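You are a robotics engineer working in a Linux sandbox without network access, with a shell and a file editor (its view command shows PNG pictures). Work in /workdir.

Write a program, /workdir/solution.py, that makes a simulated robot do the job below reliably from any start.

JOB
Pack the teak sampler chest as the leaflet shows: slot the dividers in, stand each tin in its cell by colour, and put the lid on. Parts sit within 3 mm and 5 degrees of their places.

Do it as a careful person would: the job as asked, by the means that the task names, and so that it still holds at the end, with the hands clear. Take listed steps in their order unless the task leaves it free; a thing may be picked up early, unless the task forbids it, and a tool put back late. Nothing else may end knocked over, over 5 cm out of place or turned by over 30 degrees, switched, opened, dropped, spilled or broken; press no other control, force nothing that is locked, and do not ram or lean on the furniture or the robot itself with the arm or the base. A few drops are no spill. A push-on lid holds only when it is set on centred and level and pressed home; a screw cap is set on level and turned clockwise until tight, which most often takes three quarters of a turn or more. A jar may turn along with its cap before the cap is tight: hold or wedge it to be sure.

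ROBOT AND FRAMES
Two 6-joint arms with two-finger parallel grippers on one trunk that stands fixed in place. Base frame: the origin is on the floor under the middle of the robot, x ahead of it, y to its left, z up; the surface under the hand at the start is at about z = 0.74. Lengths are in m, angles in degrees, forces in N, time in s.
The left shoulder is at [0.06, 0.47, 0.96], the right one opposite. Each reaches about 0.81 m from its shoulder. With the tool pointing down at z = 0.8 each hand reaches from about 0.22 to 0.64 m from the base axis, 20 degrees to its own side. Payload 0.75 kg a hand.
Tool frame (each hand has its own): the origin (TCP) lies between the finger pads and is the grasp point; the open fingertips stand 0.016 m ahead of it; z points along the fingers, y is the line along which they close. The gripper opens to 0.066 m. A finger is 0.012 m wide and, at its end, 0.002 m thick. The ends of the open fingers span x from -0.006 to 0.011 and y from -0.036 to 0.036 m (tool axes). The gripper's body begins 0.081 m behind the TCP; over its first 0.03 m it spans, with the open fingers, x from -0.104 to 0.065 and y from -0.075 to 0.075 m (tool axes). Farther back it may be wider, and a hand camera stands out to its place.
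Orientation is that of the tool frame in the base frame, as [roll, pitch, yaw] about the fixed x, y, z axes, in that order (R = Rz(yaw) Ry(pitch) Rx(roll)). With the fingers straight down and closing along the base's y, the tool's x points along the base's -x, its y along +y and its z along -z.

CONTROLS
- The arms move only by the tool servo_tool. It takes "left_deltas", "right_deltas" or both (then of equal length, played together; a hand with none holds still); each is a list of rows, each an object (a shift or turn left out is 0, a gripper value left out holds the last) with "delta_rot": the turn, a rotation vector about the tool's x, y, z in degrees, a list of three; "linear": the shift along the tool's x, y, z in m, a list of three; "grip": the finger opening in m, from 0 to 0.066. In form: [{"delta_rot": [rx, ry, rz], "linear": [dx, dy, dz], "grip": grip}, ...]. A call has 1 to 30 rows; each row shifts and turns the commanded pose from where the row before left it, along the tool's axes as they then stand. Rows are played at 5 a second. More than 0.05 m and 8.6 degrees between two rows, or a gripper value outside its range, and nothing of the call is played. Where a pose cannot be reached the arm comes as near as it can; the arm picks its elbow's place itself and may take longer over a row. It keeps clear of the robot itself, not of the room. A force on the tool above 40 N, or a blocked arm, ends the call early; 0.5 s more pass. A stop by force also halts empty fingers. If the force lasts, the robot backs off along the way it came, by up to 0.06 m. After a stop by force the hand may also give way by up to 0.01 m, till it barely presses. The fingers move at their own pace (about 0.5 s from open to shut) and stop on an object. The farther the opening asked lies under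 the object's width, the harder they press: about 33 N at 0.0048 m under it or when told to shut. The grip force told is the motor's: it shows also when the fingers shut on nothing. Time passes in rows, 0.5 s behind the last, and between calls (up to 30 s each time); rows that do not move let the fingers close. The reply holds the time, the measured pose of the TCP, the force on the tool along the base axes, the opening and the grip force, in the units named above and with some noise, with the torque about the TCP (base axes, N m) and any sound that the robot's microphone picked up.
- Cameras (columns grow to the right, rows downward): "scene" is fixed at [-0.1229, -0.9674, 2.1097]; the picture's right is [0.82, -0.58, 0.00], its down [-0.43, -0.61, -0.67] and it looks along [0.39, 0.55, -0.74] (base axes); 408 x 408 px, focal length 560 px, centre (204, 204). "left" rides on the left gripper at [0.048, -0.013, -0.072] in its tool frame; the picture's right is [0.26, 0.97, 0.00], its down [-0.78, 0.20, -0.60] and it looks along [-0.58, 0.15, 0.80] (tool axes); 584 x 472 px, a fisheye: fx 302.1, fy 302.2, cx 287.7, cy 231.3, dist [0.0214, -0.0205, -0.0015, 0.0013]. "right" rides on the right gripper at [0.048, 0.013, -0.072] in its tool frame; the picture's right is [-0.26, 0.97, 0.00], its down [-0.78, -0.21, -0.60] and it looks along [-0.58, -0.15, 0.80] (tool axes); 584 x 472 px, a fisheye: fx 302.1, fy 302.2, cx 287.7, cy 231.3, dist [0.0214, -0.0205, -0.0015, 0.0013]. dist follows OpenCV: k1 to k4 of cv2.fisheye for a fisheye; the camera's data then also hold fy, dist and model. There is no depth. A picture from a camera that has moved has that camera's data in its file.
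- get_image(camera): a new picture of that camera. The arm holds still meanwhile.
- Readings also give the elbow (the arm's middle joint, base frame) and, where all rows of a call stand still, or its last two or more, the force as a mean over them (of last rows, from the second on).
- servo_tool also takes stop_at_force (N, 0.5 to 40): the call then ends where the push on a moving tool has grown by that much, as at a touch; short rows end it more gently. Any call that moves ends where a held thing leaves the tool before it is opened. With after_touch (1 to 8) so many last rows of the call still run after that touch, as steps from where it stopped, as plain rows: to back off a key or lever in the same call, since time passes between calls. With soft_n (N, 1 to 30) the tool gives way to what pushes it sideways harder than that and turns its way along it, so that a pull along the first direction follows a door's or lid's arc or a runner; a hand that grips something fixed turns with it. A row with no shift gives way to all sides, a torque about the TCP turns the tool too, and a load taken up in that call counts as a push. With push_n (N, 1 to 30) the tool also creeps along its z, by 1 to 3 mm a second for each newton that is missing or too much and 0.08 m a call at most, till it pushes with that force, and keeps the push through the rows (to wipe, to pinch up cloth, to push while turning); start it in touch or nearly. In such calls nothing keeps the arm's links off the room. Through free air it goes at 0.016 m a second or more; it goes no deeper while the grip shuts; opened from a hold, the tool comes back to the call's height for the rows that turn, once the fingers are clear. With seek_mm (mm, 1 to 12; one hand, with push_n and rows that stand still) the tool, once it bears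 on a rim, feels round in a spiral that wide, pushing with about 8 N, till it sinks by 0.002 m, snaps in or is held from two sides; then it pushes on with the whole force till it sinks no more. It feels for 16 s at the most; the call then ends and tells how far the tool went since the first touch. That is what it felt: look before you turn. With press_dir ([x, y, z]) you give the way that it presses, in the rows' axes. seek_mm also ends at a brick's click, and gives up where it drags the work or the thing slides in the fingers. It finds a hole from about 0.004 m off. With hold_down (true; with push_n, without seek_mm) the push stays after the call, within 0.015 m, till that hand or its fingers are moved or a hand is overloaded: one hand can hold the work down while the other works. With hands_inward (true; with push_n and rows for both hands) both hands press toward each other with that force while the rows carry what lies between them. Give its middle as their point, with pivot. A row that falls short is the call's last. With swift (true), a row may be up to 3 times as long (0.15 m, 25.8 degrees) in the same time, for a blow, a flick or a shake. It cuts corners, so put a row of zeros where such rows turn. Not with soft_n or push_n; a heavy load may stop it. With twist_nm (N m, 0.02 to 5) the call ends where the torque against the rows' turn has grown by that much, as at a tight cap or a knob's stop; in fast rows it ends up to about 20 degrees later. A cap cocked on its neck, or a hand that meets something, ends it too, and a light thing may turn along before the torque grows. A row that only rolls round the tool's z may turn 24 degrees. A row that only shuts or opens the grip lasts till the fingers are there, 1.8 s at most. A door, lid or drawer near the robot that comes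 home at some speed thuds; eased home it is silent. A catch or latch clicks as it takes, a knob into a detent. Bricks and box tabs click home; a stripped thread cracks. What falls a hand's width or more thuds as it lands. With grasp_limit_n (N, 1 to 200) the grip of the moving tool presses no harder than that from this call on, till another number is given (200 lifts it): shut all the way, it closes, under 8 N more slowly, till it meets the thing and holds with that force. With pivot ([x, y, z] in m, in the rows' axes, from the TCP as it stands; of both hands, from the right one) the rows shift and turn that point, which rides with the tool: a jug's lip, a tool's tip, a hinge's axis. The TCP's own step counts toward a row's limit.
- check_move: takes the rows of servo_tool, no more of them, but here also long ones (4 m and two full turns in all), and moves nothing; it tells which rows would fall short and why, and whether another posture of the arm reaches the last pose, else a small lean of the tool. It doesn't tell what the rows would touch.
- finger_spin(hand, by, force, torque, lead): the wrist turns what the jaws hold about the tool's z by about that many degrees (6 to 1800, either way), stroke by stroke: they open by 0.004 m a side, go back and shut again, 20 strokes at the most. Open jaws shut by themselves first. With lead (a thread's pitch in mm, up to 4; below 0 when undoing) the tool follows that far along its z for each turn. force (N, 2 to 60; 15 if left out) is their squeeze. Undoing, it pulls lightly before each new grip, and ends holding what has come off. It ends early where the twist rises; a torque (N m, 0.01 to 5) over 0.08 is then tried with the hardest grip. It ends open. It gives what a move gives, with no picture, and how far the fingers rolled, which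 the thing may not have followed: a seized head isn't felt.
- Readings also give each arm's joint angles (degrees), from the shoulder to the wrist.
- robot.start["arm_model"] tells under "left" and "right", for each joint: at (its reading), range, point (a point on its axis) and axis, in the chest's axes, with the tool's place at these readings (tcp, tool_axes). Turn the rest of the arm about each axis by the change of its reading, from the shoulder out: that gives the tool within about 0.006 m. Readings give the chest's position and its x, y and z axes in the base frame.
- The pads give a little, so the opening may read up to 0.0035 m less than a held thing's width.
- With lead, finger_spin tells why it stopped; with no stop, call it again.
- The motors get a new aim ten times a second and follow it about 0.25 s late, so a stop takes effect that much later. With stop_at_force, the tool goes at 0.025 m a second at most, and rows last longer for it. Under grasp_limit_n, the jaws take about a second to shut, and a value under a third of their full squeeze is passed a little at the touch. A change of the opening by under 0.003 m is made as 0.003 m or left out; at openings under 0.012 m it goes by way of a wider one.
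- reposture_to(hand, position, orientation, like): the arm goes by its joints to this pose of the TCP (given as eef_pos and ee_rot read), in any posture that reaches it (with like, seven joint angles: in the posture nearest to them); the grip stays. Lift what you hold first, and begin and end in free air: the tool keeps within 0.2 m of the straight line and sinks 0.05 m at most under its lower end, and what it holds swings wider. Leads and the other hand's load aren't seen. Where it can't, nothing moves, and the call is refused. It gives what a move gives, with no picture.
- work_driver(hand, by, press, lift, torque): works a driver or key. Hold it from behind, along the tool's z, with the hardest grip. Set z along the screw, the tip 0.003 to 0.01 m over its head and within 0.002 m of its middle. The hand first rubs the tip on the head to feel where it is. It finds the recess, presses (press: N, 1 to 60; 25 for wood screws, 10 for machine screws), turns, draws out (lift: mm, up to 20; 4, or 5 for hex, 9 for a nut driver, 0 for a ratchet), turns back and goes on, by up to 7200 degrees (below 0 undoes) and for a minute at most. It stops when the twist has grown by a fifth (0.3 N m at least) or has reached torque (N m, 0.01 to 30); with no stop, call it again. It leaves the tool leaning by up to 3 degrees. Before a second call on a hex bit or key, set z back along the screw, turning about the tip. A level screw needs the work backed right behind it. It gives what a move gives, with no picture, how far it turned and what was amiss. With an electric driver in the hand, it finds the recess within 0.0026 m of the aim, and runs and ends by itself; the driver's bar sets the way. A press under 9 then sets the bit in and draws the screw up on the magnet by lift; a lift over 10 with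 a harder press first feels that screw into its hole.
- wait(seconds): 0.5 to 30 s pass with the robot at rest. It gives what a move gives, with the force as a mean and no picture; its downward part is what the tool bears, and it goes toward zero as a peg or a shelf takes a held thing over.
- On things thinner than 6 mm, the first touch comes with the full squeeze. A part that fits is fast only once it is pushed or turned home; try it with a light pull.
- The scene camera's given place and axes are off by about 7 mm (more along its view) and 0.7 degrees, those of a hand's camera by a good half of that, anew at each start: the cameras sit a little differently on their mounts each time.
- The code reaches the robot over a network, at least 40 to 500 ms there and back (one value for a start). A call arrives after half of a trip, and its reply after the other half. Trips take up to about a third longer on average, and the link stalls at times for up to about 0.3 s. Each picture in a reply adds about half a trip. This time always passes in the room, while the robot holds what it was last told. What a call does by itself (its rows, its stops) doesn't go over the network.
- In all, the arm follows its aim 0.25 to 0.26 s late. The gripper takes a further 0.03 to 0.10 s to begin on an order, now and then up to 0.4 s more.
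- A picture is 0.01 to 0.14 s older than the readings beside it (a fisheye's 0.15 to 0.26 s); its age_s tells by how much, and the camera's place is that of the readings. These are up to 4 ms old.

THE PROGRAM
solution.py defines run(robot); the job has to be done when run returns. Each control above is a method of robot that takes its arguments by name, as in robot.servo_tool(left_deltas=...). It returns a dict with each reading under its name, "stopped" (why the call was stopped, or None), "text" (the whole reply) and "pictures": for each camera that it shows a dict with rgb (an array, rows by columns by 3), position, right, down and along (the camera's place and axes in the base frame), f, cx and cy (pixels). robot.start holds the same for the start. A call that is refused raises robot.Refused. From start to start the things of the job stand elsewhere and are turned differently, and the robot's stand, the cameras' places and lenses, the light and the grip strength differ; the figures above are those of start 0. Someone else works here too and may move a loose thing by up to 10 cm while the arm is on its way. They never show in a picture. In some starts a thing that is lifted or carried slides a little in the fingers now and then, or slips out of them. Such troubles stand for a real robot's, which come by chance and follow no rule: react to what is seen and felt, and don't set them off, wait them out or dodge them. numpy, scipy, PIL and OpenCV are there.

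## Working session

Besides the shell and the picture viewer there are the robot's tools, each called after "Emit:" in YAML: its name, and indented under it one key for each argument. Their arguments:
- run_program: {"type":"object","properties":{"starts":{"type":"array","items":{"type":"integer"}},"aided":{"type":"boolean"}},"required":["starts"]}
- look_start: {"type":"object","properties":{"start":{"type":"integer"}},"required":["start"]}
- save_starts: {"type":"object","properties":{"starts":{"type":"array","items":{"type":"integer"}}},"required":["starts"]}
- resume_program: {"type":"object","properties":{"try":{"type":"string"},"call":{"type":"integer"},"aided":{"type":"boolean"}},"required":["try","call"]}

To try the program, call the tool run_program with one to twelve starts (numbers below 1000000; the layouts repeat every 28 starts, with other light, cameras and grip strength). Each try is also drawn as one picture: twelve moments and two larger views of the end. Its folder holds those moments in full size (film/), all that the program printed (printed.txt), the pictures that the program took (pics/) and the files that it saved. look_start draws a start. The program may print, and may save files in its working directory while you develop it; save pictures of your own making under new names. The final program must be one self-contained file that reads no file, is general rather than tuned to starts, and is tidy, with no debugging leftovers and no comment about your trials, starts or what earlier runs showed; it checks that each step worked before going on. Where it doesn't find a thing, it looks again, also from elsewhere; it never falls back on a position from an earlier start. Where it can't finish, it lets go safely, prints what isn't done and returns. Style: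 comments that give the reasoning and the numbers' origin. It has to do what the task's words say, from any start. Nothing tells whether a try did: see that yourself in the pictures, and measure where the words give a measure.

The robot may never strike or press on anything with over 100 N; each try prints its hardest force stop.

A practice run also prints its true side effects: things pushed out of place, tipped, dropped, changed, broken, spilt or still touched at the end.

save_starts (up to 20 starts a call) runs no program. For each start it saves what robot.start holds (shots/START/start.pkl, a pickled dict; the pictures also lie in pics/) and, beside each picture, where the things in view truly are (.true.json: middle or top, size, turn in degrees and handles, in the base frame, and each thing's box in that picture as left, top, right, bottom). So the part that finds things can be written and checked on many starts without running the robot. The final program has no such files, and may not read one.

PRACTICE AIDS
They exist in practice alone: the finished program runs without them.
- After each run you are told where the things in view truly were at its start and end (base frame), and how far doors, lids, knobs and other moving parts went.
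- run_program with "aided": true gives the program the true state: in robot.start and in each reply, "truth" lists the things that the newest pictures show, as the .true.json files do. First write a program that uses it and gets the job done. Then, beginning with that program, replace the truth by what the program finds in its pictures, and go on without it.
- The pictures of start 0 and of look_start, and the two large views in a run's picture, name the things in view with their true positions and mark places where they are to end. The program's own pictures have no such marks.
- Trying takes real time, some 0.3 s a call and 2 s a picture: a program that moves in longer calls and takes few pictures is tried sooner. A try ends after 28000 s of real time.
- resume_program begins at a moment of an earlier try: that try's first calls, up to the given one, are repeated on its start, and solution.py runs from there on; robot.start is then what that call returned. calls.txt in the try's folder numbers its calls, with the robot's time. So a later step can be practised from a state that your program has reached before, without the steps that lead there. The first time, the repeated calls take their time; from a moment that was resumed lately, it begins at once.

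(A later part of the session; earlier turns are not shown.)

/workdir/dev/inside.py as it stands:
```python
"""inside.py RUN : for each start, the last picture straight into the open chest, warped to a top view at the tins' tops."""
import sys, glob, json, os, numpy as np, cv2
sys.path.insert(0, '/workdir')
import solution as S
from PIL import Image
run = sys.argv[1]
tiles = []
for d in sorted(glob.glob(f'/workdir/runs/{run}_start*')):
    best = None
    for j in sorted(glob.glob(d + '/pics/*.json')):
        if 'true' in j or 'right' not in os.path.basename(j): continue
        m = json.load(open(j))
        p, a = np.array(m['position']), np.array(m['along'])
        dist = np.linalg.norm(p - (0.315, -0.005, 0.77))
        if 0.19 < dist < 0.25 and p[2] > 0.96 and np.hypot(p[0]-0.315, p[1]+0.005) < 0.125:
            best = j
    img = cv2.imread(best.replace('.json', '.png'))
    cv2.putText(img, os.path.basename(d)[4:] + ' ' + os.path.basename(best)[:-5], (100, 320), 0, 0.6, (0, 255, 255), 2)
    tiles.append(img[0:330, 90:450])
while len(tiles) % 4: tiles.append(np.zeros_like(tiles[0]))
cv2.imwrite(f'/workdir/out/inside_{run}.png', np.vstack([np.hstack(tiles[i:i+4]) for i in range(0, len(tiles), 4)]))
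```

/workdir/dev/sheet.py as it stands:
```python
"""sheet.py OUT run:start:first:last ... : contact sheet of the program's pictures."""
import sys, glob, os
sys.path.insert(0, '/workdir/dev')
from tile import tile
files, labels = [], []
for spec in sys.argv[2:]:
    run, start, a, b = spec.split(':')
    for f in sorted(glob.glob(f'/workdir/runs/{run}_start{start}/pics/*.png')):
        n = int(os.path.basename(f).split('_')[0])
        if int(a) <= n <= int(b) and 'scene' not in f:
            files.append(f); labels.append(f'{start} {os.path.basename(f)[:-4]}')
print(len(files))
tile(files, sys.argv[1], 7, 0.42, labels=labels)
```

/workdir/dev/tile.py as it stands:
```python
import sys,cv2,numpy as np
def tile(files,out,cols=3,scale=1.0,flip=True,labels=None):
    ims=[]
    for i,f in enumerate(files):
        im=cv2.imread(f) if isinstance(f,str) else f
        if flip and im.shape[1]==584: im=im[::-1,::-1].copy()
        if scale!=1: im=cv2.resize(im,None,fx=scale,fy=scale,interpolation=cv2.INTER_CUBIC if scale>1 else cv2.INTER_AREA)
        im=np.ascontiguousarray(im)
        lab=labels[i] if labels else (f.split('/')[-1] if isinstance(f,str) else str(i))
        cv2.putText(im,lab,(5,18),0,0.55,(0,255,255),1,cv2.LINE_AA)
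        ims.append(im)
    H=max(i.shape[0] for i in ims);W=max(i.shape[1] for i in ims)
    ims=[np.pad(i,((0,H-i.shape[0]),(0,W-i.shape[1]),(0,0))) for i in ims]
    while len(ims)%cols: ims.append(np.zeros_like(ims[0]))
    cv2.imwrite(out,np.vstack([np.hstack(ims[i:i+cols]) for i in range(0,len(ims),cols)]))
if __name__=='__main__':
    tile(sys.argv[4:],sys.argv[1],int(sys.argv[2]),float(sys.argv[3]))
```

```bash
cd /workdir; cp solution.py out/solution_final2.py; python3 dev/inside.py 043; python3 dev/trace.py 043 | sed 's/.*Rhigh1@7(0.27,-0.33)//' | grep -v '^$' | nl -v 224; for s in $(seq 224 235); do echo -n "$s: "; grep reposture runs/043_start$s/calls.txt | awk '{printf "%s ", $1}'; echo; done
```

```text
   224	 Lhigh1@10(0.46,0.06) Rgrip1@22(0.55,-0.07) Rlook1 Lgrip2@51(0.59,0.20) LB8 Llook1 Lgrip2@109(0.57,0.24) LB7 Llook1 Lgrip5@156(0.57,0.16) LB5 Llook1 Lhigh1@203(0.46,0.08) Rhigh1@205(0.48,-0.26) Rlook1 RB7 Rlook2 RB4 Rlook2 RB7 Rlook1 Rgrip1@308(0.59,-0.23) RB7 Rlook2 RB5 Rlook2 RB7 Rlook2 RB6 Rlook1 LB1 Llook1 LB3 
   225	 Lhigh1@10(0.46,0.07) Rgrip3@19(0.49,-0.03) Rlook1 Lgrip1@56(0.54,0.16) LB8 Llook1 Lgrip1@108(0.53,0.20) LB8 Llook1 Lgrip2@158(0.52,0.12) LB8 Llook1 Lhigh1@201(0.46,0.06) Rhigh1@203(0.48,-0.27) RB6 Rlook2 RB4 Rlook1 Llook1 LB6 Llook1 RB6 Rlook2 RB6 Rlook1 RB5 Rlook2 RB6 Rlook1 Llook2 LB3 
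   226	 Lhigh1@10(0.46,0.07) Lgrip1@17(0.52,-0.03) Llook1 Lgrip1@50(0.55,0.26) LB5 Llook1 Lgrip1@98(0.54,0.22) LB9 Llook1 Lgrip1@152(0.54,0.30) LB8 Llook1 Lhigh1@192(0.46,0.06) Rhigh1@194(0.48,-0.28) RB8 Rlook1 RB5 Rlook1 Rgrip1@275(0.59,-0.19) RB9 Rlook2 RB4 Rlook1 RB5 Rlook1 Rgrip1@371(0.51,-0.18) Rlook1 RB7 Rlook1 Llook2 LB4 
   227	 Lhigh1@9(0.46,0.07) Rgrip1@18(0.54,-0.08) Rlook1 Lgrip2@46(0.57,0.15) LB8 Llook1 Lgrip2@102(0.54,0.19) LB5 Llook1 Lgrip1@150(0.55,0.11) LB9 Llook1 Lhigh1@193(0.46,0.06) Rhigh1@195(0.48,-0.27) RB5 Rlook2 RB5 Rlook1 Llook1 LB6 Llook1 Rlook1 RB5 Rlook2 RB4 Rlook2 RB4 Rlook2 RB4 Rlook1 Llook2 LB3 
   228	 Lhigh1@9(0.46,0.06) Rgrip1@19(0.54,-0.06) Rlook1 Lgrip3@46(0.58,0.15) LB8 Llook1 Lgrip2@105(0.56,0.19) LB8 Llook1 Lgrip5@157(0.56,0.11) LB8 Llook1 Lhigh1@212(0.46,0.07) Rhigh1@215(0.48,-0.27) RB8 Rlook1 RB8 Rlook2 RB6 Rlook2 RB4 Rlook1 RB5 Rlook1 RB6 Rlook1 Llook2 LB3 
   229	 Lhigh1@9(0.46,0.06) Lgrip1@17(0.49,0.16) Llook1 Lgrip1@49(0.55,0.29) LB7 Llook1 Lgrip3@100(0.54,0.25) LB5 Llook1 Lgrip1@147(0.52,0.33) LB6 Llook1 RB6 Rlook1 Lhigh1@224(0.46,0.07) Rhigh1@226(0.48,-0.26) Rlook1 RB6 Rlook2 RB4 Rlook1 Lhigh1@294(0.46,0.07) Rhigh1@296(0.48,-0.26) Lhigh1@298(0.47,0.31) Rlook1 Rgrip1@308(0.51,-0.16) Rhigh2@315(0.42,-0.06) Rlook1 RB8 Rlook1 Llook1 LB7 Llook1 Rlook1 RB9 Rlook1 Llook1 LB5 Llook1 RB8 Rlook1 LB8 
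   230	 Lhigh1@9(0.46,0.06) Lgrip1@17(0.53,0.14) Llook1 Lgrip2@48(0.56,0.31) LB6 Llook1 Lgrip3@97(0.54,0.27) LB7 Llook1 Lgrip1@149(0.53,0.34) LB7 Llook1 Rgrip1@194(0.58,-0.18) RB7 Rlook1 Llook1 LB7 Llook1 Lhigh1@255(0.46,0.07) Rhigh1@257(0.47,-0.27) Rlook1 RB5 Rlook1 Rgrip1@297(0.58,-0.11) RB5 Rlook1 Lhigh1@323(0.46,0.07) Rhigh1@325(0.47,-0.27) Lhigh1@327(0.47,0.30) Rlook1 RB6 Rlook2 RB6 Rlook2 RB6 Rlook2 RB13 Rlook1 Llook2 LB3 
   231	 Lhigh1@9(0.46,0.06) Rgrip1@20(0.50,-0.08) Rlook1 Lgrip1@48(0.54,0.15) LB5 Llook1 Lgrip1@92(0.53,0.19) LB12 Llook1 Lgrip1@151(0.52,0.11) LB9 Llook1 RB6 Rlook1 Lhigh1@229(0.46,0.05) Rhigh1@231(0.48,-0.27) Rgrip1@239(0.49,-0.41) Rlook1 RB8 Rlook2 RB8 Rlook2 RB6 Rlook2 RB7 Rlook1 RB7 Rlook1 RB6 Rlook1 Llook2 LB3 
   232	 Lhigh1@9(0.46,0.07) Lgrip1@17(0.57,0.12) Llook1 Lgrip1@60(0.59,0.23) LB10 Llook1 Lgrip1@119(0.57,0.27) LB6 Llook1 Lgrip1@163(0.57,0.19) LB9 Llook1 Rgrip1@216(0.59,-0.20) RB6 Rlook1 Lhigh1@244(0.46,0.05) Rhigh1@246(0.48,-0.27) RB8 Rlook1 Rgrip1@290(0.58,-0.13) Rlook1 RB9 Rlook2 RB4 Rlook2 RB5 Rlook2 RB4 Rlook1 Lhigh1@420(0.46,0.05) Rhigh1@422(0.48,-0.27) Lhigh1@424(0.48,0.29) Llook2 LB3 
   233	 Lhigh1@10(0.46,0.07) Rgrip1@24(0.45,-0.06) Rlook1 Lgrip2@56(0.57,0.21) LB5 Llook1 Lgrip2@104(0.56,0.16) LB8 Llook1 Lgrip1@155(0.55,0.24) LB9 Llook1 Rlook1 RB4 Rlook1 Rhigh3@246(0.44,-0.25) Rlook1 RB4 Rlook1 Rhigh2@293(0.50,-0.10) Rlook1 RB7 Rlook2 RB4 Rlook2 RB4 Rlook1 Rhigh2@408(0.42,-0.11) Rlook1 RB5 Rlook1 Lhigh1@444(0.46,0.05) Rhigh1@446(0.47,-0.28) Lhigh1@448(0.48,0.29) LB5 
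   234	 Lhigh1@9(0.46,0.06) Rgrip1@21(0.49,-0.01) Rlook1 Lgrip1@51(0.57,0.22) LB9 Llook1 Lgrip1@106(0.55,0.18) LB10 Llook1 Lgrip1@161(0.56,0.26) LB10 Llook1 Lhigh1@205(0.45,0.08) Rhigh1@207(0.48,-0.26) Rlook1 RB7 Rlook2 RB4 Rlook2 RB4 Rlook2 RB8 Rlook1 RB6 Rlook2 RB4 Rlook1 LB1 Llook1 LB3 
   235	 Lhigh1@9(0.46,0.07) Rgrip1@21(0.57,-0.15) Rlook1 Lgrip3@48(0.54,0.13) LB9 Llook1 Lgrip1@106(0.52,0.17) LB9 Llook1 Lgrip2@158(0.52,0.09) LB5 Llook1 Rlook1 RB5 Rlook2 RB4 Rlook2 RB4 Rlook2 RB5 Rlook2 RB4 Rlook2 RB11 Rlook1 Lhigh1@400(0.46,0.07) Rhigh1@402(0.48,-0.27) Lhigh1@404(0.48,0.30) Llook2 LB3 
224: 1 4 430 
225: 1 4 410 
226: 1 4 393 
227: 1 4 397 
228: 1 4 408 
229: 1 4 273 484 
230: 1 4 468 
231: 1 4 429 
232: 1 4 414 
233: 1 4 208 251 360 431 
234: 1 4 391 
235: 1 4 392 
```

View /workdir/out/inside_043.png

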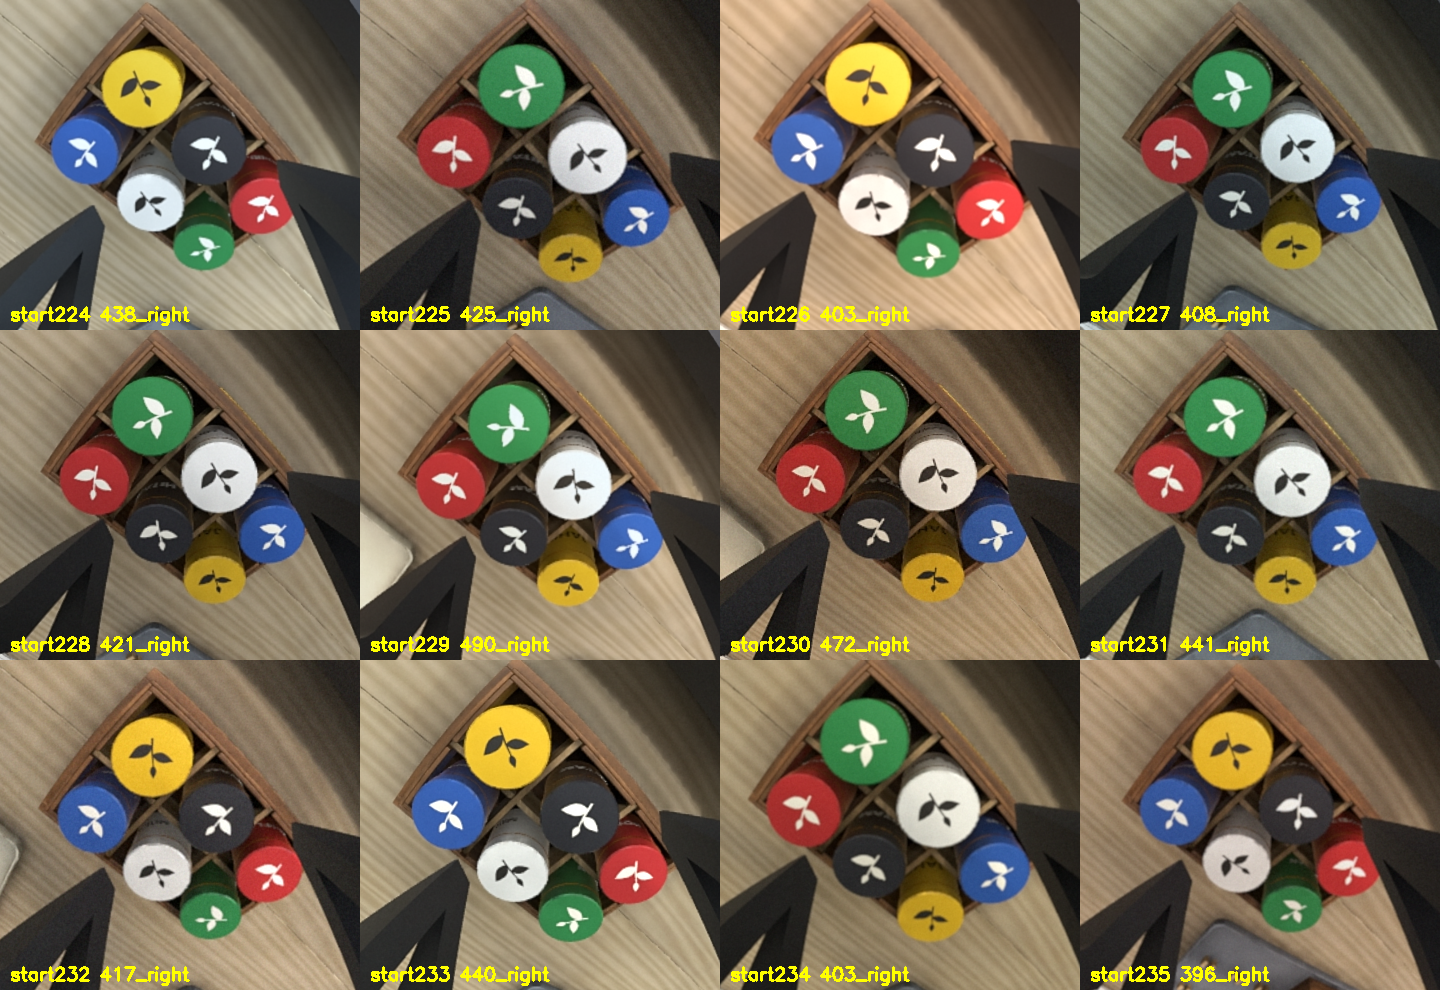

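```bash
cd /workdir && cmp solution.py runs/043_start224/solution.py && cmp solution.py out/solution_final2.py && echo same && wc -l solution.py && python3 dev/sheet.py out/slips_043a.png 043:229:300:325 043:233:232:256 && python3 dev/sheet.py out/slips_043b.png 043:233:282:300 043:233:398:415; ls -la out/slips_043*.png; for s in 224 225 226 227 228 229 230 231 232 233 234 235; do echo "== $s"; cat runs/043_start$s/printed.txt | tail -n 12; done
```

```text
same
1908 solution.py
19
13
-rw-r--r-- 1 agent agent 1506784 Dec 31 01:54 out/slips_043a.png
-rw-r--r-- 1 agent agent 1028397 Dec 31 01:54 out/slips_043b.png
== 224
The chest is packed and closed; the tins were measured within 1.7 mm of their places.
== 225
The chest is packed and closed; the tins were measured within 1.3 mm of their places.
== 226
The chest is packed and closed; the tins were measured within 1.6 mm of their places.
== 227
The chest is packed and closed; the tins were measured within 1.7 mm of their places.
== 228
The chest is packed and closed; the tins were measured within 1.6 mm of their places.
== 229
The chest is packed and closed; the tins were measured within 1.7 mm of their places.
== 230
The chest is packed and closed; the tins were measured within 1.6 mm of their places.
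== 231
The chest is packed and closed; the tins were measured within 1.8 mm of their places.
== 232
The chest is packed and closed; the tins were measured within 1.7 mm of their places.
== 233
The chest is packed and closed; the tins were measured within 1.3 mm of their places.
== 234
The chest is packed and closed; the tins were measured within 1.5 mm of their places.
== 235
The chest is packed and closed; the tins were measured within 1.3 mm of their places.
```

View /workdir/out/slips_043a.png

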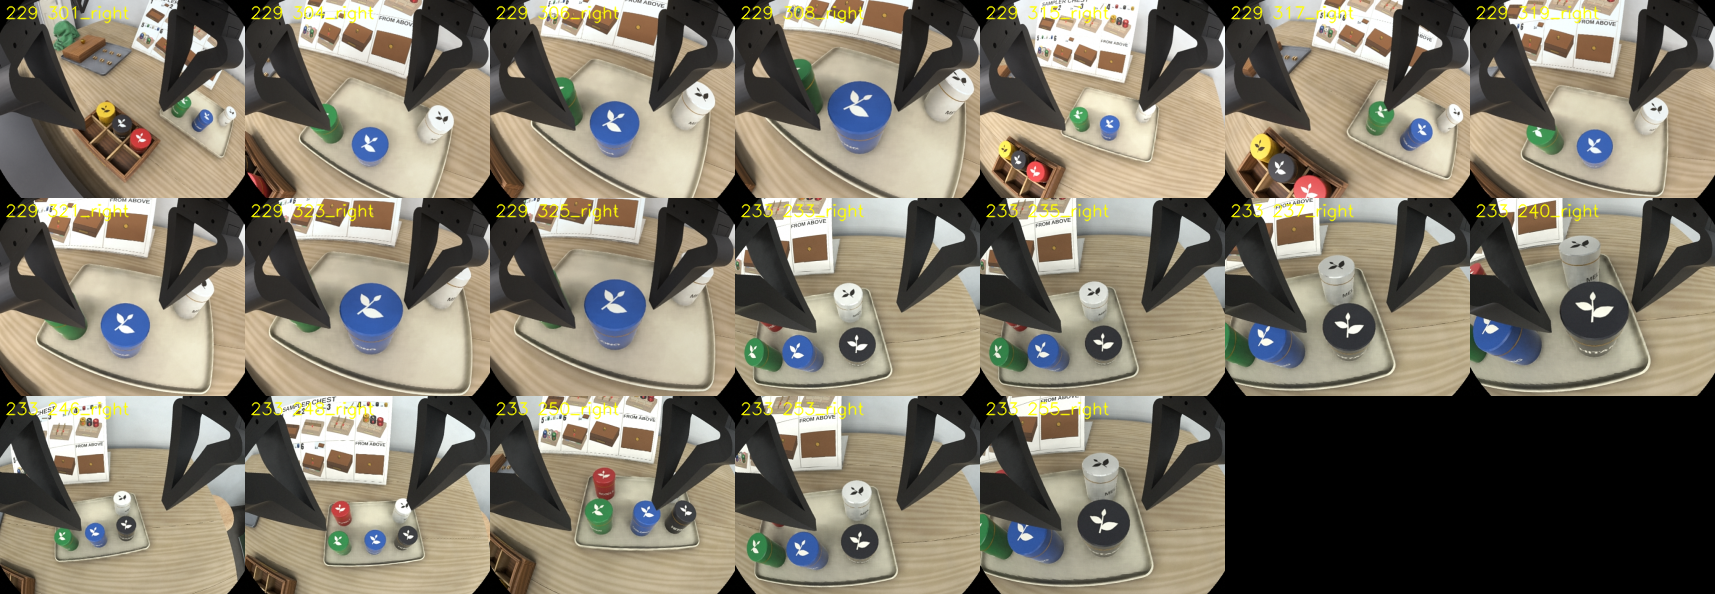

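View /workdir/out/slips_043b.png

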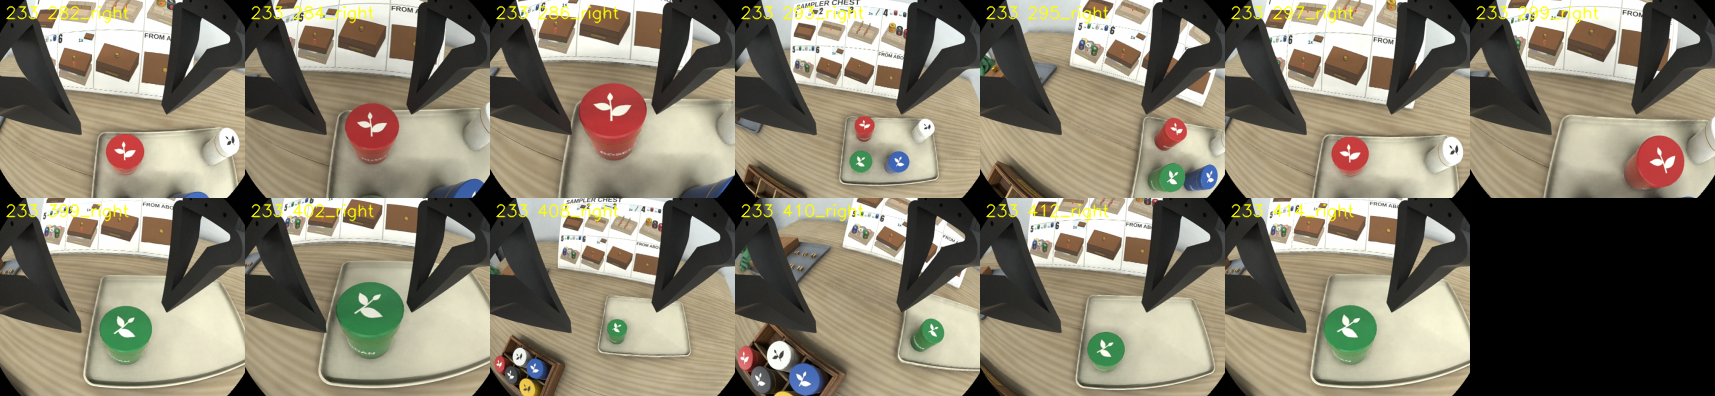

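```bash
cd /workdir && wc -l dev/probe_lid_off.py && tail -n 70 dev/probe_lid_off.py && ls dev runs | head -120 && tail -n 4 runs/043_start229/calls.txt | cut -c1-200
```

```text
36 dev/probe_lid_off.py
"""Practice probe: lifts the held lid straight off and prints the true offsets of all parts from their seats."""
import numpy as np
from scipy.spatial.transform import Rotation

SEAT = {'ginger tin': (-54, 27), 'smoked tin': (0, 27), 'rosella tin': (54, 27), 'oolong tin': (-54, -27),
        'jasmine tin': (0, -27), 'pandan tin': (54, -27), 'long divider': (0, 0), 'teak lid': (0, 0)}


def report(truth, names):
    c = [t for t in truth if t['name'] == 'teak chest']
    if not c:
        return {}
    c = c[0]; a = np.radians(c['yaw']); R = np.array([[np.cos(a), np.sin(a)], [-np.sin(a), np.cos(a)]])
    out = {}
    for t in truth:
        p = R @ (np.array(t['centre'][:2]) - c['centre'][:2]) * 1000; n = t['name']
        if n not in names:
            continue
        seat = (27 * np.sign(p[0]), 0) if n == 'short divider' else SEAT[n]
        key = n.split()[0] + ('-+'[int(p[0] > 0)] if n == 'short divider' else '')
        turn = '' if 'tin' in n else f",turn{(t['yaw'] - c['yaw'] + 45) % 90 - 45:.0f}"
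        out[key] = f"{np.linalg.norm(p - seat):.1f}mm,z{t['centre'][2]:.3f},tilt{t['tilt']:.0f}{turn}"
    return out


def run(robot):
    r = robot.start
    side = min(('left', 'right'), key=lambda s: r[s + '_grip_width'])
    out = report(robot.get_image(camera='scene')['truth'], ['teak lid'])
    R = Rotation.from_euler('xyz', r[side + '_ee_rot'], degrees=True).as_matrix()
    robot.servo_tool(**{side + '_deltas': [{'linear': (R[2] * 0.004).tolist()}] * 20})
    away = np.array([0.03, 0.2 if side == 'left' else -0.2, 0.03]) / 10
    robot.servo_tool(**{side + '_deltas': [{'linear': (away @ R).tolist()}] * 10})
    for camera in ('scene', 'left', 'right'):
        out |= report(robot.get_image(camera=camera)['truth'], [n for n in [*SEAT, 'short divider'] if n != 'teak lid'])
    print('PROBE', ' '.join(f'{k}({v})' for k, v in out.items()))
dev:
brief.py
build.sh
cal1.py
cal2.py
callsat.py
chest1.py
chest2.py
chest3.py
col.py
col2.py
col3.py
col4.py
collect.py
cover.py
crop.py
dips.py
drift.py
drops.py
err1.py
errs.py
fallen.py
final.sh
fing0.py
fing1.py
fing2.py
fric1.py
fric2.py
fric3.py
fric4.py
gaps.py
geo.py
held.py
inhand.py
inside.py
judge.py
kin.py
lagdata.py
leaf.py
leafview.py
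lib.py
lib0.py
lidchest.py
lidfit.py
lidh.py
lidmove.py
lidshare.py
lidtrace.py
lint.py
logs.py
ortho.py
param_shapes.py
parts1.py
probe_lid_off.py
rec.py
replay_tins.py
seats.py
sheet.py
shots.py
slips.py
spot_all.py
spot_hover.py
spots.py
spots_l.py
spotshow.py
story.py
sub.py
tile.py
tinerr.py
tinerr2.py
tinerr3.py
tineval.py
tinfit.py
tinfit2.py
tins_true.py
tinset.py
tinsheet.py
trace.py
truth_of.py
v1.py
wide.py
widers.py
x_creep.py
x_drop.py
x_fall.py
x_fric.py
x_fric2.py
x_lid.py
x_reopen.py
x_way.py
z.py
z10.py
z11.py
z12.py
z2.py
z3.py
z4.py
z5.py
z6.py
z7.py
z8.py
z9.py
zoom.py

runs:
009_start2
010_start0
010_start2
011_start0
011_start2
012_start0
012_start2
012_start5
012_start9
013_start0
013_start9
014_start0
014_start7
015_start1
015_start10
490 686.5 s get_image
491 690.5 s servo_tool
492 691.9 s servo_tool
493 697.1 s servo_tool
```

```bash
cd /workdir && for s in 224 225 226 227 228 229 230 231 232 233 234 235; do echo -n "$s: "; grep reposture runs/043_start$s/calls.txt | tail -n 1 | tr '\n' ' '; tail -n 1 runs/043_start$s/calls.txt; done; sed -n '478,493p' runs/043_start229/calls.txt; cat dev/lidtrace.py | head -40; python3 dev/trace.py 2>&1 | head -5
```

```text
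224: 430 699.7 s reposture_to 439 718.8 s servo_tool
225: 410 633.8 s reposture_to 419 651.8 s servo_tool
226: 393 583.0 s reposture_to 402 600.3 s servo_tool
227: 397 559.8 s reposture_to 406 576.1 s servo_tool
228: 408 561.8 s reposture_to 417 578.2 s servo_tool
229: 484 680.7 s reposture_to 493 697.1 s servo_tool
230: 468 562.8 s reposture_to 476 576.6 s servo_tool
231: 429 528.8 s reposture_to 438 544.0 s servo_tool
232: 414 585.2 s reposture_to 423 601.4 s servo_tool
233: 431 654.3 s reposture_to 440 671.6 s servo_tool
234: 391 501.2 s reposture_to 399 515.5 s servo_tool
235: 392 520.8 s reposture_to 400 535.9 s servo_tool
478 673.0 s servo_tool
479 674.6 s servo_tool
480 676.1 s servo_tool
481 676.4 s get_image
482 676.7 s get_image
483 679.7 s servo_tool
484 680.7 s reposture_to
485 680.9 s get_image
486 681.2 s get_image
487 682.6 s servo_tool
488 684.1 s servo_tool
489 686.2 s servo_tool
490 686.5 s get_image
491 690.5 s servo_tool
492 691.9 s servo_tool
493 697.1 s servo_tool
import sys,pickle,numpy as np
np.set_printoptions(suppress=True,linewidth=200,precision=1)
log=pickle.load(open(f'/workdir/runs/{sys.argv[1]}/log.pkl','rb'));c=-1;lo,hi=int(sys.argv[2]),int(sys.argv[3]);tr=''
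for n,kw,r in log:
    if n!='note':
        c+=1;T={t['name']:t for t in r.get('truth',[])}
        if 'teak lid' in T and 'teak chest' in T:
            ch,l=T['teak chest'],T['teak lid'];a=np.radians(ch['yaw']);R=np.array([[np.cos(a),np.sin(a)],[-np.sin(a),np.cos(a)]])
            tr=f"true {R@(np.array(l['centre'][:2])-ch['centre'][:2])*1000} z {l['centre'][2]*1000-811:.0f} yaw {(l['yaw']-ch['yaw']+90)%180-90:.0f} tilt {l['tilt']} chest {ch['centre'][:2]} {ch['yaw']}"
        continue
    if lo<=kw['call']<=hi:
        if kw['name']=='phase': print(kw['call'],kw['text'][:75].ljust(75),tr)
        if kw['name']=='move' and len(sys.argv)>4: print('      way',np.degrees(kw['way']).round(2).tolist(),'miss',np.degrees(kw['miss']).round(2).tolist())
Traceback (most recent call last):
  File "/workdir/dev/trace.py", line 4, in <module>
    for d in sorted(glob.glob(f'/workdir/runs/{sys.argv[1]}_start*')):
                                               ~~~~~~~~^^^
IndexError: list index out of range
```

```bash
cd /workdir && cmp solution.py out/solution_final2.py && cp dev/probe_lid_off.py solution.py && echo probe in place
```

```text
probe in place
```

Emit:
resume_program:
  try: "043_start229"
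  call: 484
  aided: true

```text
start 229: the program ran to its end; ended at 690 s after 6 calls; force stops 0; side effects: chest lid is still touched; picture: runs/044_start229/film.png
truly, at the start (base frame, m): teak chest middle [0.495, 0.098, 0.764], turned 9.0 degrees; long divider middle [0.545, 0.288, 0.76], turned 11.0 degrees; short divider middle [0.537, 0.328, 0.76], turned 11.0 degrees; short divider middle [0.552, 0.249, 0.76], turned 11.0 degrees; ginger tin middle [0.585, -0.161, 0.773], turned -55.0 degrees; smoked tin middle [0.507, -0.241, 0.773], turned -89.0 degrees; rosella tin middle [0.583, -0.083, 0.773], turned -72.0 degrees; oolong tin middle [0.505, -0.163, 0.773], turned -106.0 degrees; jasmine tin middle [0.587, -0.239, 0.773], turned -38.0 degrees; pandan tin middle [0.503, -0.085, 0.773], turned -123.0 degrees; teak lid middle [0.518, 0.427, 0.775], turned 11.0 degrees; tin tray middle [0.545, -0.162, 0.746], turned -89.0 degrees; woodwork tray middle [0.53, 0.362, 0.747], turned -79.0 degrees
truly, at the end (base frame, m): teak chest middle [0.307, -0.004, 0.764], turned -89.0 degrees; long divider middle [0.308, -0.004, 0.768], turned -89.0 degrees; short divider middle [0.308, -0.031, 0.768], turned 1.0 degrees; short divider middle [0.307, 0.023, 0.768], turned 1.0 degrees; ginger tin middle [0.335, 0.05, 0.781], turned -46.0 degrees; smoked tin middle [0.335, -0.004, 0.781], turned -74.0 degrees; rosella tin middle [0.336, -0.057, 0.781], turned -60.0 degrees; oolong tin middle [0.279, 0.051, 0.781], turned -98.0 degrees; jasmine tin middle [0.282, -0.005, 0.781], turned -20.0 degrees; pandan tin middle [0.283, -0.057, 0.781], turned -127.0 degrees; teak lid middle [0.337, 0.19, 0.915], turned -90.0 degrees; tin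 tray middle [0.545, -0.162, 0.746], turned -89.0 degrees; woodwork tray middle [0.531, 0.36, 0.747], turned -79.0 degrees; chest leaflet middle [0.789, 0.06, 0.873], turned -88.0 degrees
PROBE teak(1.4mm,z0.811,tilt0,turn0) long(1.0mm,z0.768,tilt0,turn0) short+(0.5mm,z0.768,tilt0,turn0) short-(0.5mm,z0.768,tilt0,turn0) ginger(2.0mm,z0.781,tilt0) smoked(1.1mm,z0.781,tilt0) rosella(1.2mm,z0.781,tilt0) oolong(1.5mm,z0.781,tilt0) jasmine(2.1mm,z0.781,tilt0) pandan(2.5mm,z0.781,tilt0)
```

Emit:
resume_program:
  try: "043_start233"
  call: 431
  aided: true

```text
start 233: the program ran to its end; ended at 664 s after 6 calls; force stops 0; side effects: chest lid is still touched; picture: runs/045_start233/film.png
truly, at the start (base frame, m): teak chest middle [0.524, -0.016, 0.764], turned 22.0 degrees; long divider middle [0.57, 0.207, 0.76], turned 6.0 degrees; short divider middle [0.565, 0.247, 0.76], turned 6.0 degrees; short divider middle [0.574, 0.167, 0.76], turned 6.0 degrees; ginger tin middle [0.582, -0.269, 0.773], turned -46.0 degrees; smoked tin middle [0.517, -0.36, 0.773], turned -80.0 degrees; rosella tin middle [0.569, -0.193, 0.773], turned -63.0 degrees; oolong tin middle [0.504, -0.283, 0.773], turned -97.0 degrees; jasmine tin middle [0.596, -0.346, 0.773], turned -29.0 degrees; pandan tin middle [0.49, -0.206, 0.773], turned -114.0 degrees; teak lid middle [0.555, 0.347, 0.775], turned 6.0 degrees; tin tray middle [0.543, -0.276, 0.746], turned -80.0 degrees; woodwork tray middle [0.562, 0.281, 0.747], turned -84.0 degrees
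truly, at the end (base frame, m): teak chest middle [0.308, -0.01, 0.764], turned 89.0 degrees; long divider middle [0.309, -0.01, 0.768], turned -91.0 degrees; short divider middle [0.309, 0.017, 0.768], turned -1.0 degrees; short divider middle [0.308, -0.037, 0.768], turned -1.0 degrees; ginger tin middle [0.282, -0.064, 0.781], turned -14.0 degrees; smoked tin middle [0.282, -0.008, 0.781], turned -58.0 degrees; rosella tin middle [0.283, 0.045, 0.781], turned -24.0 degrees; oolong tin middle [0.334, -0.064, 0.781], turned -68.0 degrees; jasmine tin middle [0.337, -0.01, 0.781], turned -2.0 degrees; pandan tin middle [0.336, 0.044, 0.781], turned -105.0 degrees; teak lid middle [0.337, 0.186, 0.915], turned -91.0 degrees; tin tray middle [0.543, -0.276, 0.746], turned -80.0 degrees; woodwork tray middle [0.561, 0.283, 0.747], turned -84.0 degrees; chest leaflet middle [0.803, -0.09, 0.873], turned -89.0 degrees; green t-shirt middle [0.517, 0.552, 0.777], its own corners (two of the hem, then the upper outer ends) [[0.507, 0.469, 0.742], [0.489, 0.559, 0.742], [0.618, 0.569, 0.741], [0.442, 0.495, 0.741]], the middle of its top edge [0.586, 0.64, 0.747], 17% lying open
PROBE teak(1.0mm,z0.811,tilt0,turn0) long(1.0mm,z0.768,tilt0,turn0) short+(0.5mm,z0.768,tilt0,turn0) short-(0.5mm,z0.768,tilt0,turn0) ginger(2.0mm,z0.781,tilt0) smoked(1.8mm,z0.781,tilt0) rosella(1.2mm,z0.781,tilt0) oolong(0.5mm,z0.781,tilt0) jasmine(2.1mm,z0.781,tilt0) pandan(0.5mm,z0.781,tilt0)
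```

Emit:
resume_program:
  try: "043_start224"
  call: 430
  aided: true

```text
start 224: the program ran to its end; ended at 710 s after 6 calls; force stops 0; side effects: chest lid is still touched; picture: runs/046_start224/film.png
truly, at the start (base frame, m): teak chest middle [0.548, -0.022, 0.764], turned 7.0 degrees; long divider middle [0.587, 0.192, 0.76], turned 1.0 degrees; short divider middle [0.586, 0.232, 0.76], turned 1.0 degrees; short divider middle [0.588, 0.152, 0.76], turned 1.0 degrees; ginger tin middle [0.592, -0.311, 0.773], turned -50.0 degrees; smoked tin middle [0.52, -0.397, 0.773], turned -84.0 degrees; rosella tin middle [0.584, -0.233, 0.773], turned -67.0 degrees; oolong tin middle [0.512, -0.319, 0.773], turned -101.0 degrees; jasmine tin middle [0.6, -0.388, 0.773], turned -33.0 degrees; pandan tin middle [0.504, -0.242, 0.773], turned -118.0 degrees; teak lid middle [0.584, 0.333, 0.775], turned 1.0 degrees; green t-shirt middle [0.517, 0.553, 0.777], its own corners (two of the hem, then the upper outer ends) [[0.507, 0.469, 0.742], [0.489, 0.56, 0.742], [0.618, 0.569, 0.741], [0.442, 0.495, 0.741]], the middle of its top edge [0.586, 0.641, 0.747], 17% lying open; tin tray middle [0.552, -0.315, 0.746], turned -84.0 degrees
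truly, at the end (base frame, m): teak chest middle [0.314, -0.007, 0.764], turned 91.0 degrees; long divider middle [0.314, -0.007, 0.768], turned -89.0 degrees; short divider middle [0.315, -0.035, 0.768], turned 1.0 degrees; short divider middle [0.314, 0.019, 0.768], turned 1.0 degrees; ginger tin middle [0.288, -0.061, 0.781], turned -10.0 degrees; smoked tin middle [0.286, -0.007, 0.781], turned -52.0 degrees; rosella tin middle [0.286, 0.047, 0.781], turned -49.0 degrees; oolong tin middle [0.342, -0.061, 0.781], turned -75.0 degrees; jasmine tin middle [0.339, -0.006, 0.781], turned 2.0 degrees; pandan tin middle [0.339, 0.047, 0.781], turned -99.0 degrees; teak lid middle [0.347, 0.193, 0.916], turned -89.0 degrees; tin tray middle [0.552, -0.315, 0.746], turned -84.0 degrees; woodwork tray middle [0.585, 0.274, 0.747], turned -89.0 degrees; chest leaflet middle [0.81, -0.01, 0.873], turned -90.0 degrees; green t-shirt middle [0.517, 0.553, 0.777], its own corners (two of the hem, then the upper outer ends) [[0.507, 0.469, 0.742], [0.489, 0.56, 0.742], [0.618, 0.569, 0.741], [0.442, 0.495, 0.741]], the middle of its top edge [0.586, 0.641, 0.747], 17% lying open
PROBE teak(1.0mm,z0.812,tilt0,turn0) long(0.0mm,z0.768,tilt0,turn0) short-(1.1mm,z0.768,tilt0,turn0) short+(1.1mm,z0.768,tilt0,turn0) ginger(0.5mm,z0.781,tilt0) smoked(1.1mm,z0.781,tilt0) rosella(0.5mm,z0.781,tilt0) oolong(0.5mm,z0.781,tilt0) jasmine(2.1mm,z0.781,tilt0) pandan(1.2mm,z0.781,tilt0)
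```

Emit:
resume_program:
  try: "043_start225"
  call: 410
  aided: true

```text
start 225: the program ran to its end; ended at 644 s after 6 calls; force stops 0; side effects: chest lid is still touched; picture: runs/047_start225/film.png
truly, at the start (base frame, m): teak chest middle [0.55, -0.03, 0.764], turned -89.0 degrees; long divider middle [0.541, 0.156, 0.76], turned -2.0 degrees; short divider middle [0.543, 0.196, 0.76], turned -2.0 degrees; short divider middle [0.54, 0.116, 0.76], turned -2.0 degrees; ginger tin middle [0.596, -0.289, 0.773], turned -55.0 degrees; smoked tin middle [0.518, -0.368, 0.773], turned -89.0 degrees; rosella tin middle [0.594, -0.211, 0.773], turned -72.0 degrees; oolong tin middle [0.516, -0.29, 0.773], turned -106.0 degrees; jasmine tin middle [0.598, -0.366, 0.773], turned -38.0 degrees; pandan tin middle [0.514, -0.212, 0.773], turned -123.0 degrees; teak lid middle [0.546, 0.297, 0.775], turned -2.0 degrees; tin tray middle [0.556, -0.289, 0.746], turned -89.0 degrees; woodwork tray middle [0.544, 0.231, 0.747], turned -92.0 degrees
truly, at the end (base frame, m): teak chest middle [0.318, -0.006, 0.764], turned -94.0 degrees; long divider middle [0.318, -0.006, 0.768], turned -94.0 degrees; short divider middle [0.32, 0.02, 0.768], turned -4.0 degrees; short divider middle [0.316, -0.033, 0.768], turned -3.0 degrees; ginger tin middle [0.348, 0.045, 0.781], turned -27.0 degrees; smoked tin middle [0.344, -0.009, 0.781], turned -48.0 degrees; rosella tin middle [0.342, -0.062, 0.781], turned -44.0 degrees; oolong tin middle [0.295, 0.051, 0.781], turned -82.0 degrees; jasmine tin middle [0.29, -0.004, 0.781], turned 7.0 degrees; pandan tin middle [0.288, -0.059, 0.781], turned -108.0 degrees; teak lid middle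 [0.351, 0.192, 0.914], turned -94.0 degrees; tin tray middle [0.556, -0.289, 0.746], turned -89.0 degrees; woodwork tray middle [0.544, 0.233, 0.747], turned -92.0 degrees; chest leaflet middle [0.797, -0.015, 0.873], turned -86.0 degrees; green t-shirt middle [0.517, 0.502, 0.777], its own corners (two of the hem, then the upper outer ends) [[0.507, 0.419, 0.742], [0.489, 0.509, 0.742], [0.618, 0.519, 0.741], [0.442, 0.445, 0.741]], the middle of its top edge [0.586, 0.59, 0.747], 17% lying open
PROBE teak(1.4mm,z0.811,tilt0,turn0) long(0.0mm,z0.768,tilt0,turn0) short-(0.9mm,z0.768,tilt0,turn0) short+(0.1mm,z0.768,tilt0,turn1) ginger(1.2mm,z0.781,tilt0) smoked(1.5mm,z0.781,tilt0) rosella(0.9mm,z0.781,tilt0) oolong(1.3mm,z0.781,tilt0) jasmine(1.1mm,z0.781,tilt0) pandan(1.2mm,z0.781,tilt0)
```

Emit:
resume_program:
  try: "043_start226"
  call: 393
  aided: true

```text
start 226: the program ran to its end; ended at 592 s after 6 calls; force stops 0; side effects: chest lid is still touched; picture: runs/048_start226/film.png
truly, at the start (base frame, m): teak chest middle [0.57, 0.0, 0.764], turned 125.0 degrees; long divider middle [0.552, 0.255, 0.76], turned 1.0 degrees; short divider middle [0.551, 0.295, 0.76], turned 1.0 degrees; short divider middle [0.552, 0.215, 0.76], turned 1.0 degrees; ginger tin middle [0.578, -0.267, 0.773], turned -63.0 degrees; smoked tin middle [0.489, -0.336, 0.773], turned -97.0 degrees; rosella tin middle [0.587, -0.19, 0.773], turned -80.0 degrees; oolong tin middle [0.498, -0.258, 0.773], turned -114.0 degrees; jasmine tin middle [0.569, -0.345, 0.773], turned -46.0 degrees; pandan tin middle [0.507, -0.181, 0.773], turned -131.0 degrees; teak lid middle [0.549, 0.396, 0.775], turned 1.0 degrees; tin tray middle [0.538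, -0.263, 0.746], turned -97.0 degrees; woodwork tray middle [0.55, 0.33, 0.747], turned -89.0 degrees
truly, at the end (base frame, m): teak chest middle [0.307, -0.011, 0.764], turned 90.0 degrees; long divider middle [0.308, -0.011, 0.768], turned -90.0 degrees; short divider middle [0.308, 0.015, 0.768], turned 0.0 degrees; short divider middle [0.307, -0.038, 0.768], turned -1.0 degrees; ginger tin middle [0.281, -0.065, 0.781], turned -47.0 degrees; smoked tin middle [0.281, -0.012, 0.781], turned -42.0 degrees; rosella tin middle [0.281, 0.042, 0.781], turned -61.0 degrees; oolong tin middle [0.334, -0.066, 0.781], turned -99.0 degrees; jasmine tin middle [0.333, -0.011, 0.781], turned -20.0 degrees; pandan tin middle [0.335, 0.042, 0.781], turned -113.0 degrees; teak lid middle [0.336, 0.187, 0.916], turned -91.0 degrees; tin tray middle [0.538, -0.263, 0.746], turned -97.0 degrees; woodwork tray middle [0.55, 0.333, 0.747], turned -89.0 degrees
PROBE teak(1.0mm,z0.811,tilt0,turn0) long(1.0mm,z0.768,tilt0,turn0) short+(1.4mm,z0.768,tilt0,turn0) short-(0.0mm,z0.768,tilt0,turn-1) ginger(1.0mm,z0.781,tilt0) smoked(1.4mm,z0.781,tilt0) rosella(1.4mm,z0.781,tilt0) oolong(1.0mm,z0.781,tilt0) jasmine(1.0mm,z0.781,tilt0) pandan(1.4mm,z0.781,tilt0)
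```

Emit:
resume_program:
  try: "043_start227"
  call: 397
  aided: true

```text
start 227: the program ran to its end; ended at 568 s after 6 calls; force stops 0; side effects: chest lid is still touched; picture: runs/049_start227/film.png
truly, at the start (base frame, m): teak chest middle [0.601, -0.076, 0.764], turned -92.0 degrees; long divider middle [0.564, 0.155, 0.76], turned 6.0 degrees; short divider middle [0.56, 0.194, 0.76], turned 6.0 degrees; short divider middle [0.568, 0.115, 0.76], turned 6.0 degrees; ginger tin middle [0.587, -0.32, 0.773], turned -56.0 degrees; smoked tin middle [0.507, -0.398, 0.773], turned -90.0 degrees; rosella tin middle [0.587, -0.242, 0.773], turned -73.0 degrees; oolong tin middle [0.507, -0.32, 0.773], turned -107.0 degrees; jasmine tin middle [0.587, -0.398, 0.773], turned -39.0 degrees; pandan tin middle [0.507, -0.242, 0.773], turned -124.0 degrees; teak lid middle [0.549, 0.295, 0.775], turned 6.0 degrees; woodwork tray middle [0.556, 0.229, 0.747], turned -84.0 degrees; tin tray middle [0.547, -0.32, 0.746], turned -90.0 degrees
truly, at the end (base frame, m): teak chest middle [0.316, -0.009, 0.764], turned -91.0 degrees; long divider middle [0.316, -0.009, 0.768], turned -91.0 degrees; short divider middle [0.317, 0.018, 0.768], turned -1.0 degrees; short divider middle [0.316, -0.036, 0.768], turned -1.0 degrees; ginger tin middle [0.343, 0.045, 0.781], turned -25.0 degrees; smoked tin middle [0.343, -0.01, 0.781], turned -59.0 degrees; rosella tin middle [0.343, -0.063, 0.781], turned -43.0 degrees; oolong tin middle [0.291, 0.046, 0.781], turned -81.0 degrees; jasmine tin middle [0.288, -0.009, 0.781], turned 5.0 degrees; pandan tin middle [0.29, -0.061, 0.781], turned -107.0 degrees; teak lid middle [0.346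, 0.188, 0.917], turned -91.0 degrees; tin tray middle [0.547, -0.32, 0.746], turned -90.0 degrees; woodwork tray middle [0.556, 0.23, 0.747], turned -84.0 degrees; chest leaflet middle [0.811, -0.049, 0.873], turned -88.0 degrees; green t-shirt middle [0.517, 0.503, 0.777], its own corners (two of the hem, then the upper outer ends) [[0.507, 0.419, 0.742], [0.489, 0.51, 0.742], [0.618, 0.519, 0.741], [0.442, 0.445, 0.741]], the middle of its top edge [0.586, 0.591, 0.747], 17% lying open
PROBE teak(1.0mm,z0.811,tilt0,turn0) long(0.0mm,z0.768,tilt0,turn0) short-(0.5mm,z0.768,tilt0,turn0) short+(0.5mm,z0.768,tilt0,turn0) ginger(1.1mm,z0.781,tilt0) smoked(0.5mm,z0.781,tilt0) rosella(1.1mm,z0.781,tilt0) oolong(1.2mm,z0.781,tilt0) jasmine(1.1mm,z0.781,tilt0) pandan(2.5mm,z0.781,tilt0)
```

Emit:
resume_program:
  try: "043_start228"
  call: 408
  aided: true

```text
start 228: the program ran to its end; ended at 571 s after 6 calls; force stops 0; side effects: chest lid is still touched; picture: runs/050_start228/film.png
truly, at the start (base frame, m): teak chest middle [0.599, -0.074, 0.764], turned -106.0 degrees; long divider middle [0.578, 0.147, 0.76], turned -3.0 degrees; short divider middle [0.58, 0.187, 0.76], turned -3.0 degrees; short divider middle [0.576, 0.107, 0.76], turned -3.0 degrees; ginger tin middle [0.594, -0.33, 0.773], turned -48.0 degrees; smoked tin middle [0.526, -0.419, 0.773], turned -82.0 degrees; rosella tin middle [0.583, -0.253, 0.773], turned -65.0 degrees; oolong tin middle [0.515, -0.342, 0.773], turned -99.0 degrees; jasmine tin middle [0.606, -0.407, 0.773], turned -31.0 degrees; pandan tin middle [0.504, -0.265, 0.773], turned -116.0 degrees; teak lid middle [0.586, 0.288, 0.775], turned -3.0 degrees; tin tray middle [0.555, -0.336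, 0.746], turned -82.0 degrees
truly, at the end (base frame, m): teak chest middle [0.316, -0.007, 0.764], turned -90.0 degrees; long divider middle [0.316, -0.007, 0.768], turned -90.0 degrees; short divider middle [0.316, 0.02, 0.768], turned 0.0 degrees; short divider middle [0.316, -0.035, 0.768], turned 0.0 degrees; ginger tin middle [0.344, 0.048, 0.781], turned -17.0 degrees; smoked tin middle [0.343, -0.007, 0.781], turned -26.0 degrees; rosella tin middle [0.343, -0.061, 0.781], turned -49.0 degrees; oolong tin middle [0.29, 0.047, 0.781], turned -66.0 degrees; jasmine tin middle [0.289, -0.007, 0.781], turned 0.0 degrees; pandan tin middle [0.29, -0.061, 0.781], turned -101.0 degrees; teak lid middle [0.348, 0.193, 0.915], turned -90.0 degrees; tin tray middle [0.555, -0.336, 0.746], turned -82.0 degrees; woodwork tray middle [0.582, 0.223, 0.747], turned -93.0 degrees; chest leaflet middle [0.814, -0.07, 0.873], turned -90.0 degrees; green t-shirt middle [0.517, 0.502, 0.777], its own corners (two of the hem, then the upper outer ends) [[0.507, 0.419, 0.742], [0.489, 0.509, 0.742], [0.618, 0.519, 0.741], [0.442, 0.445, 0.741]], the middle of its top edge [0.586, 0.59, 0.747], 17% lying open
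PROBE teak(1.4mm,z0.813,tilt0,turn0) long(0.0mm,z0.768,tilt0,turn0) short-(0.0mm,z0.768,tilt0,turn0) short+(1.0mm,z0.768,tilt0,turn0) ginger(1.4mm,z0.781,tilt0) smoked(0.0mm,z0.781,tilt0) rosella(0.0mm,z0.781,tilt0) oolong(1.0mm,z0.781,tilt0) jasmine(0.0mm,z0.781,tilt0) pandan(1.0mm,z0.781,tilt0)
```

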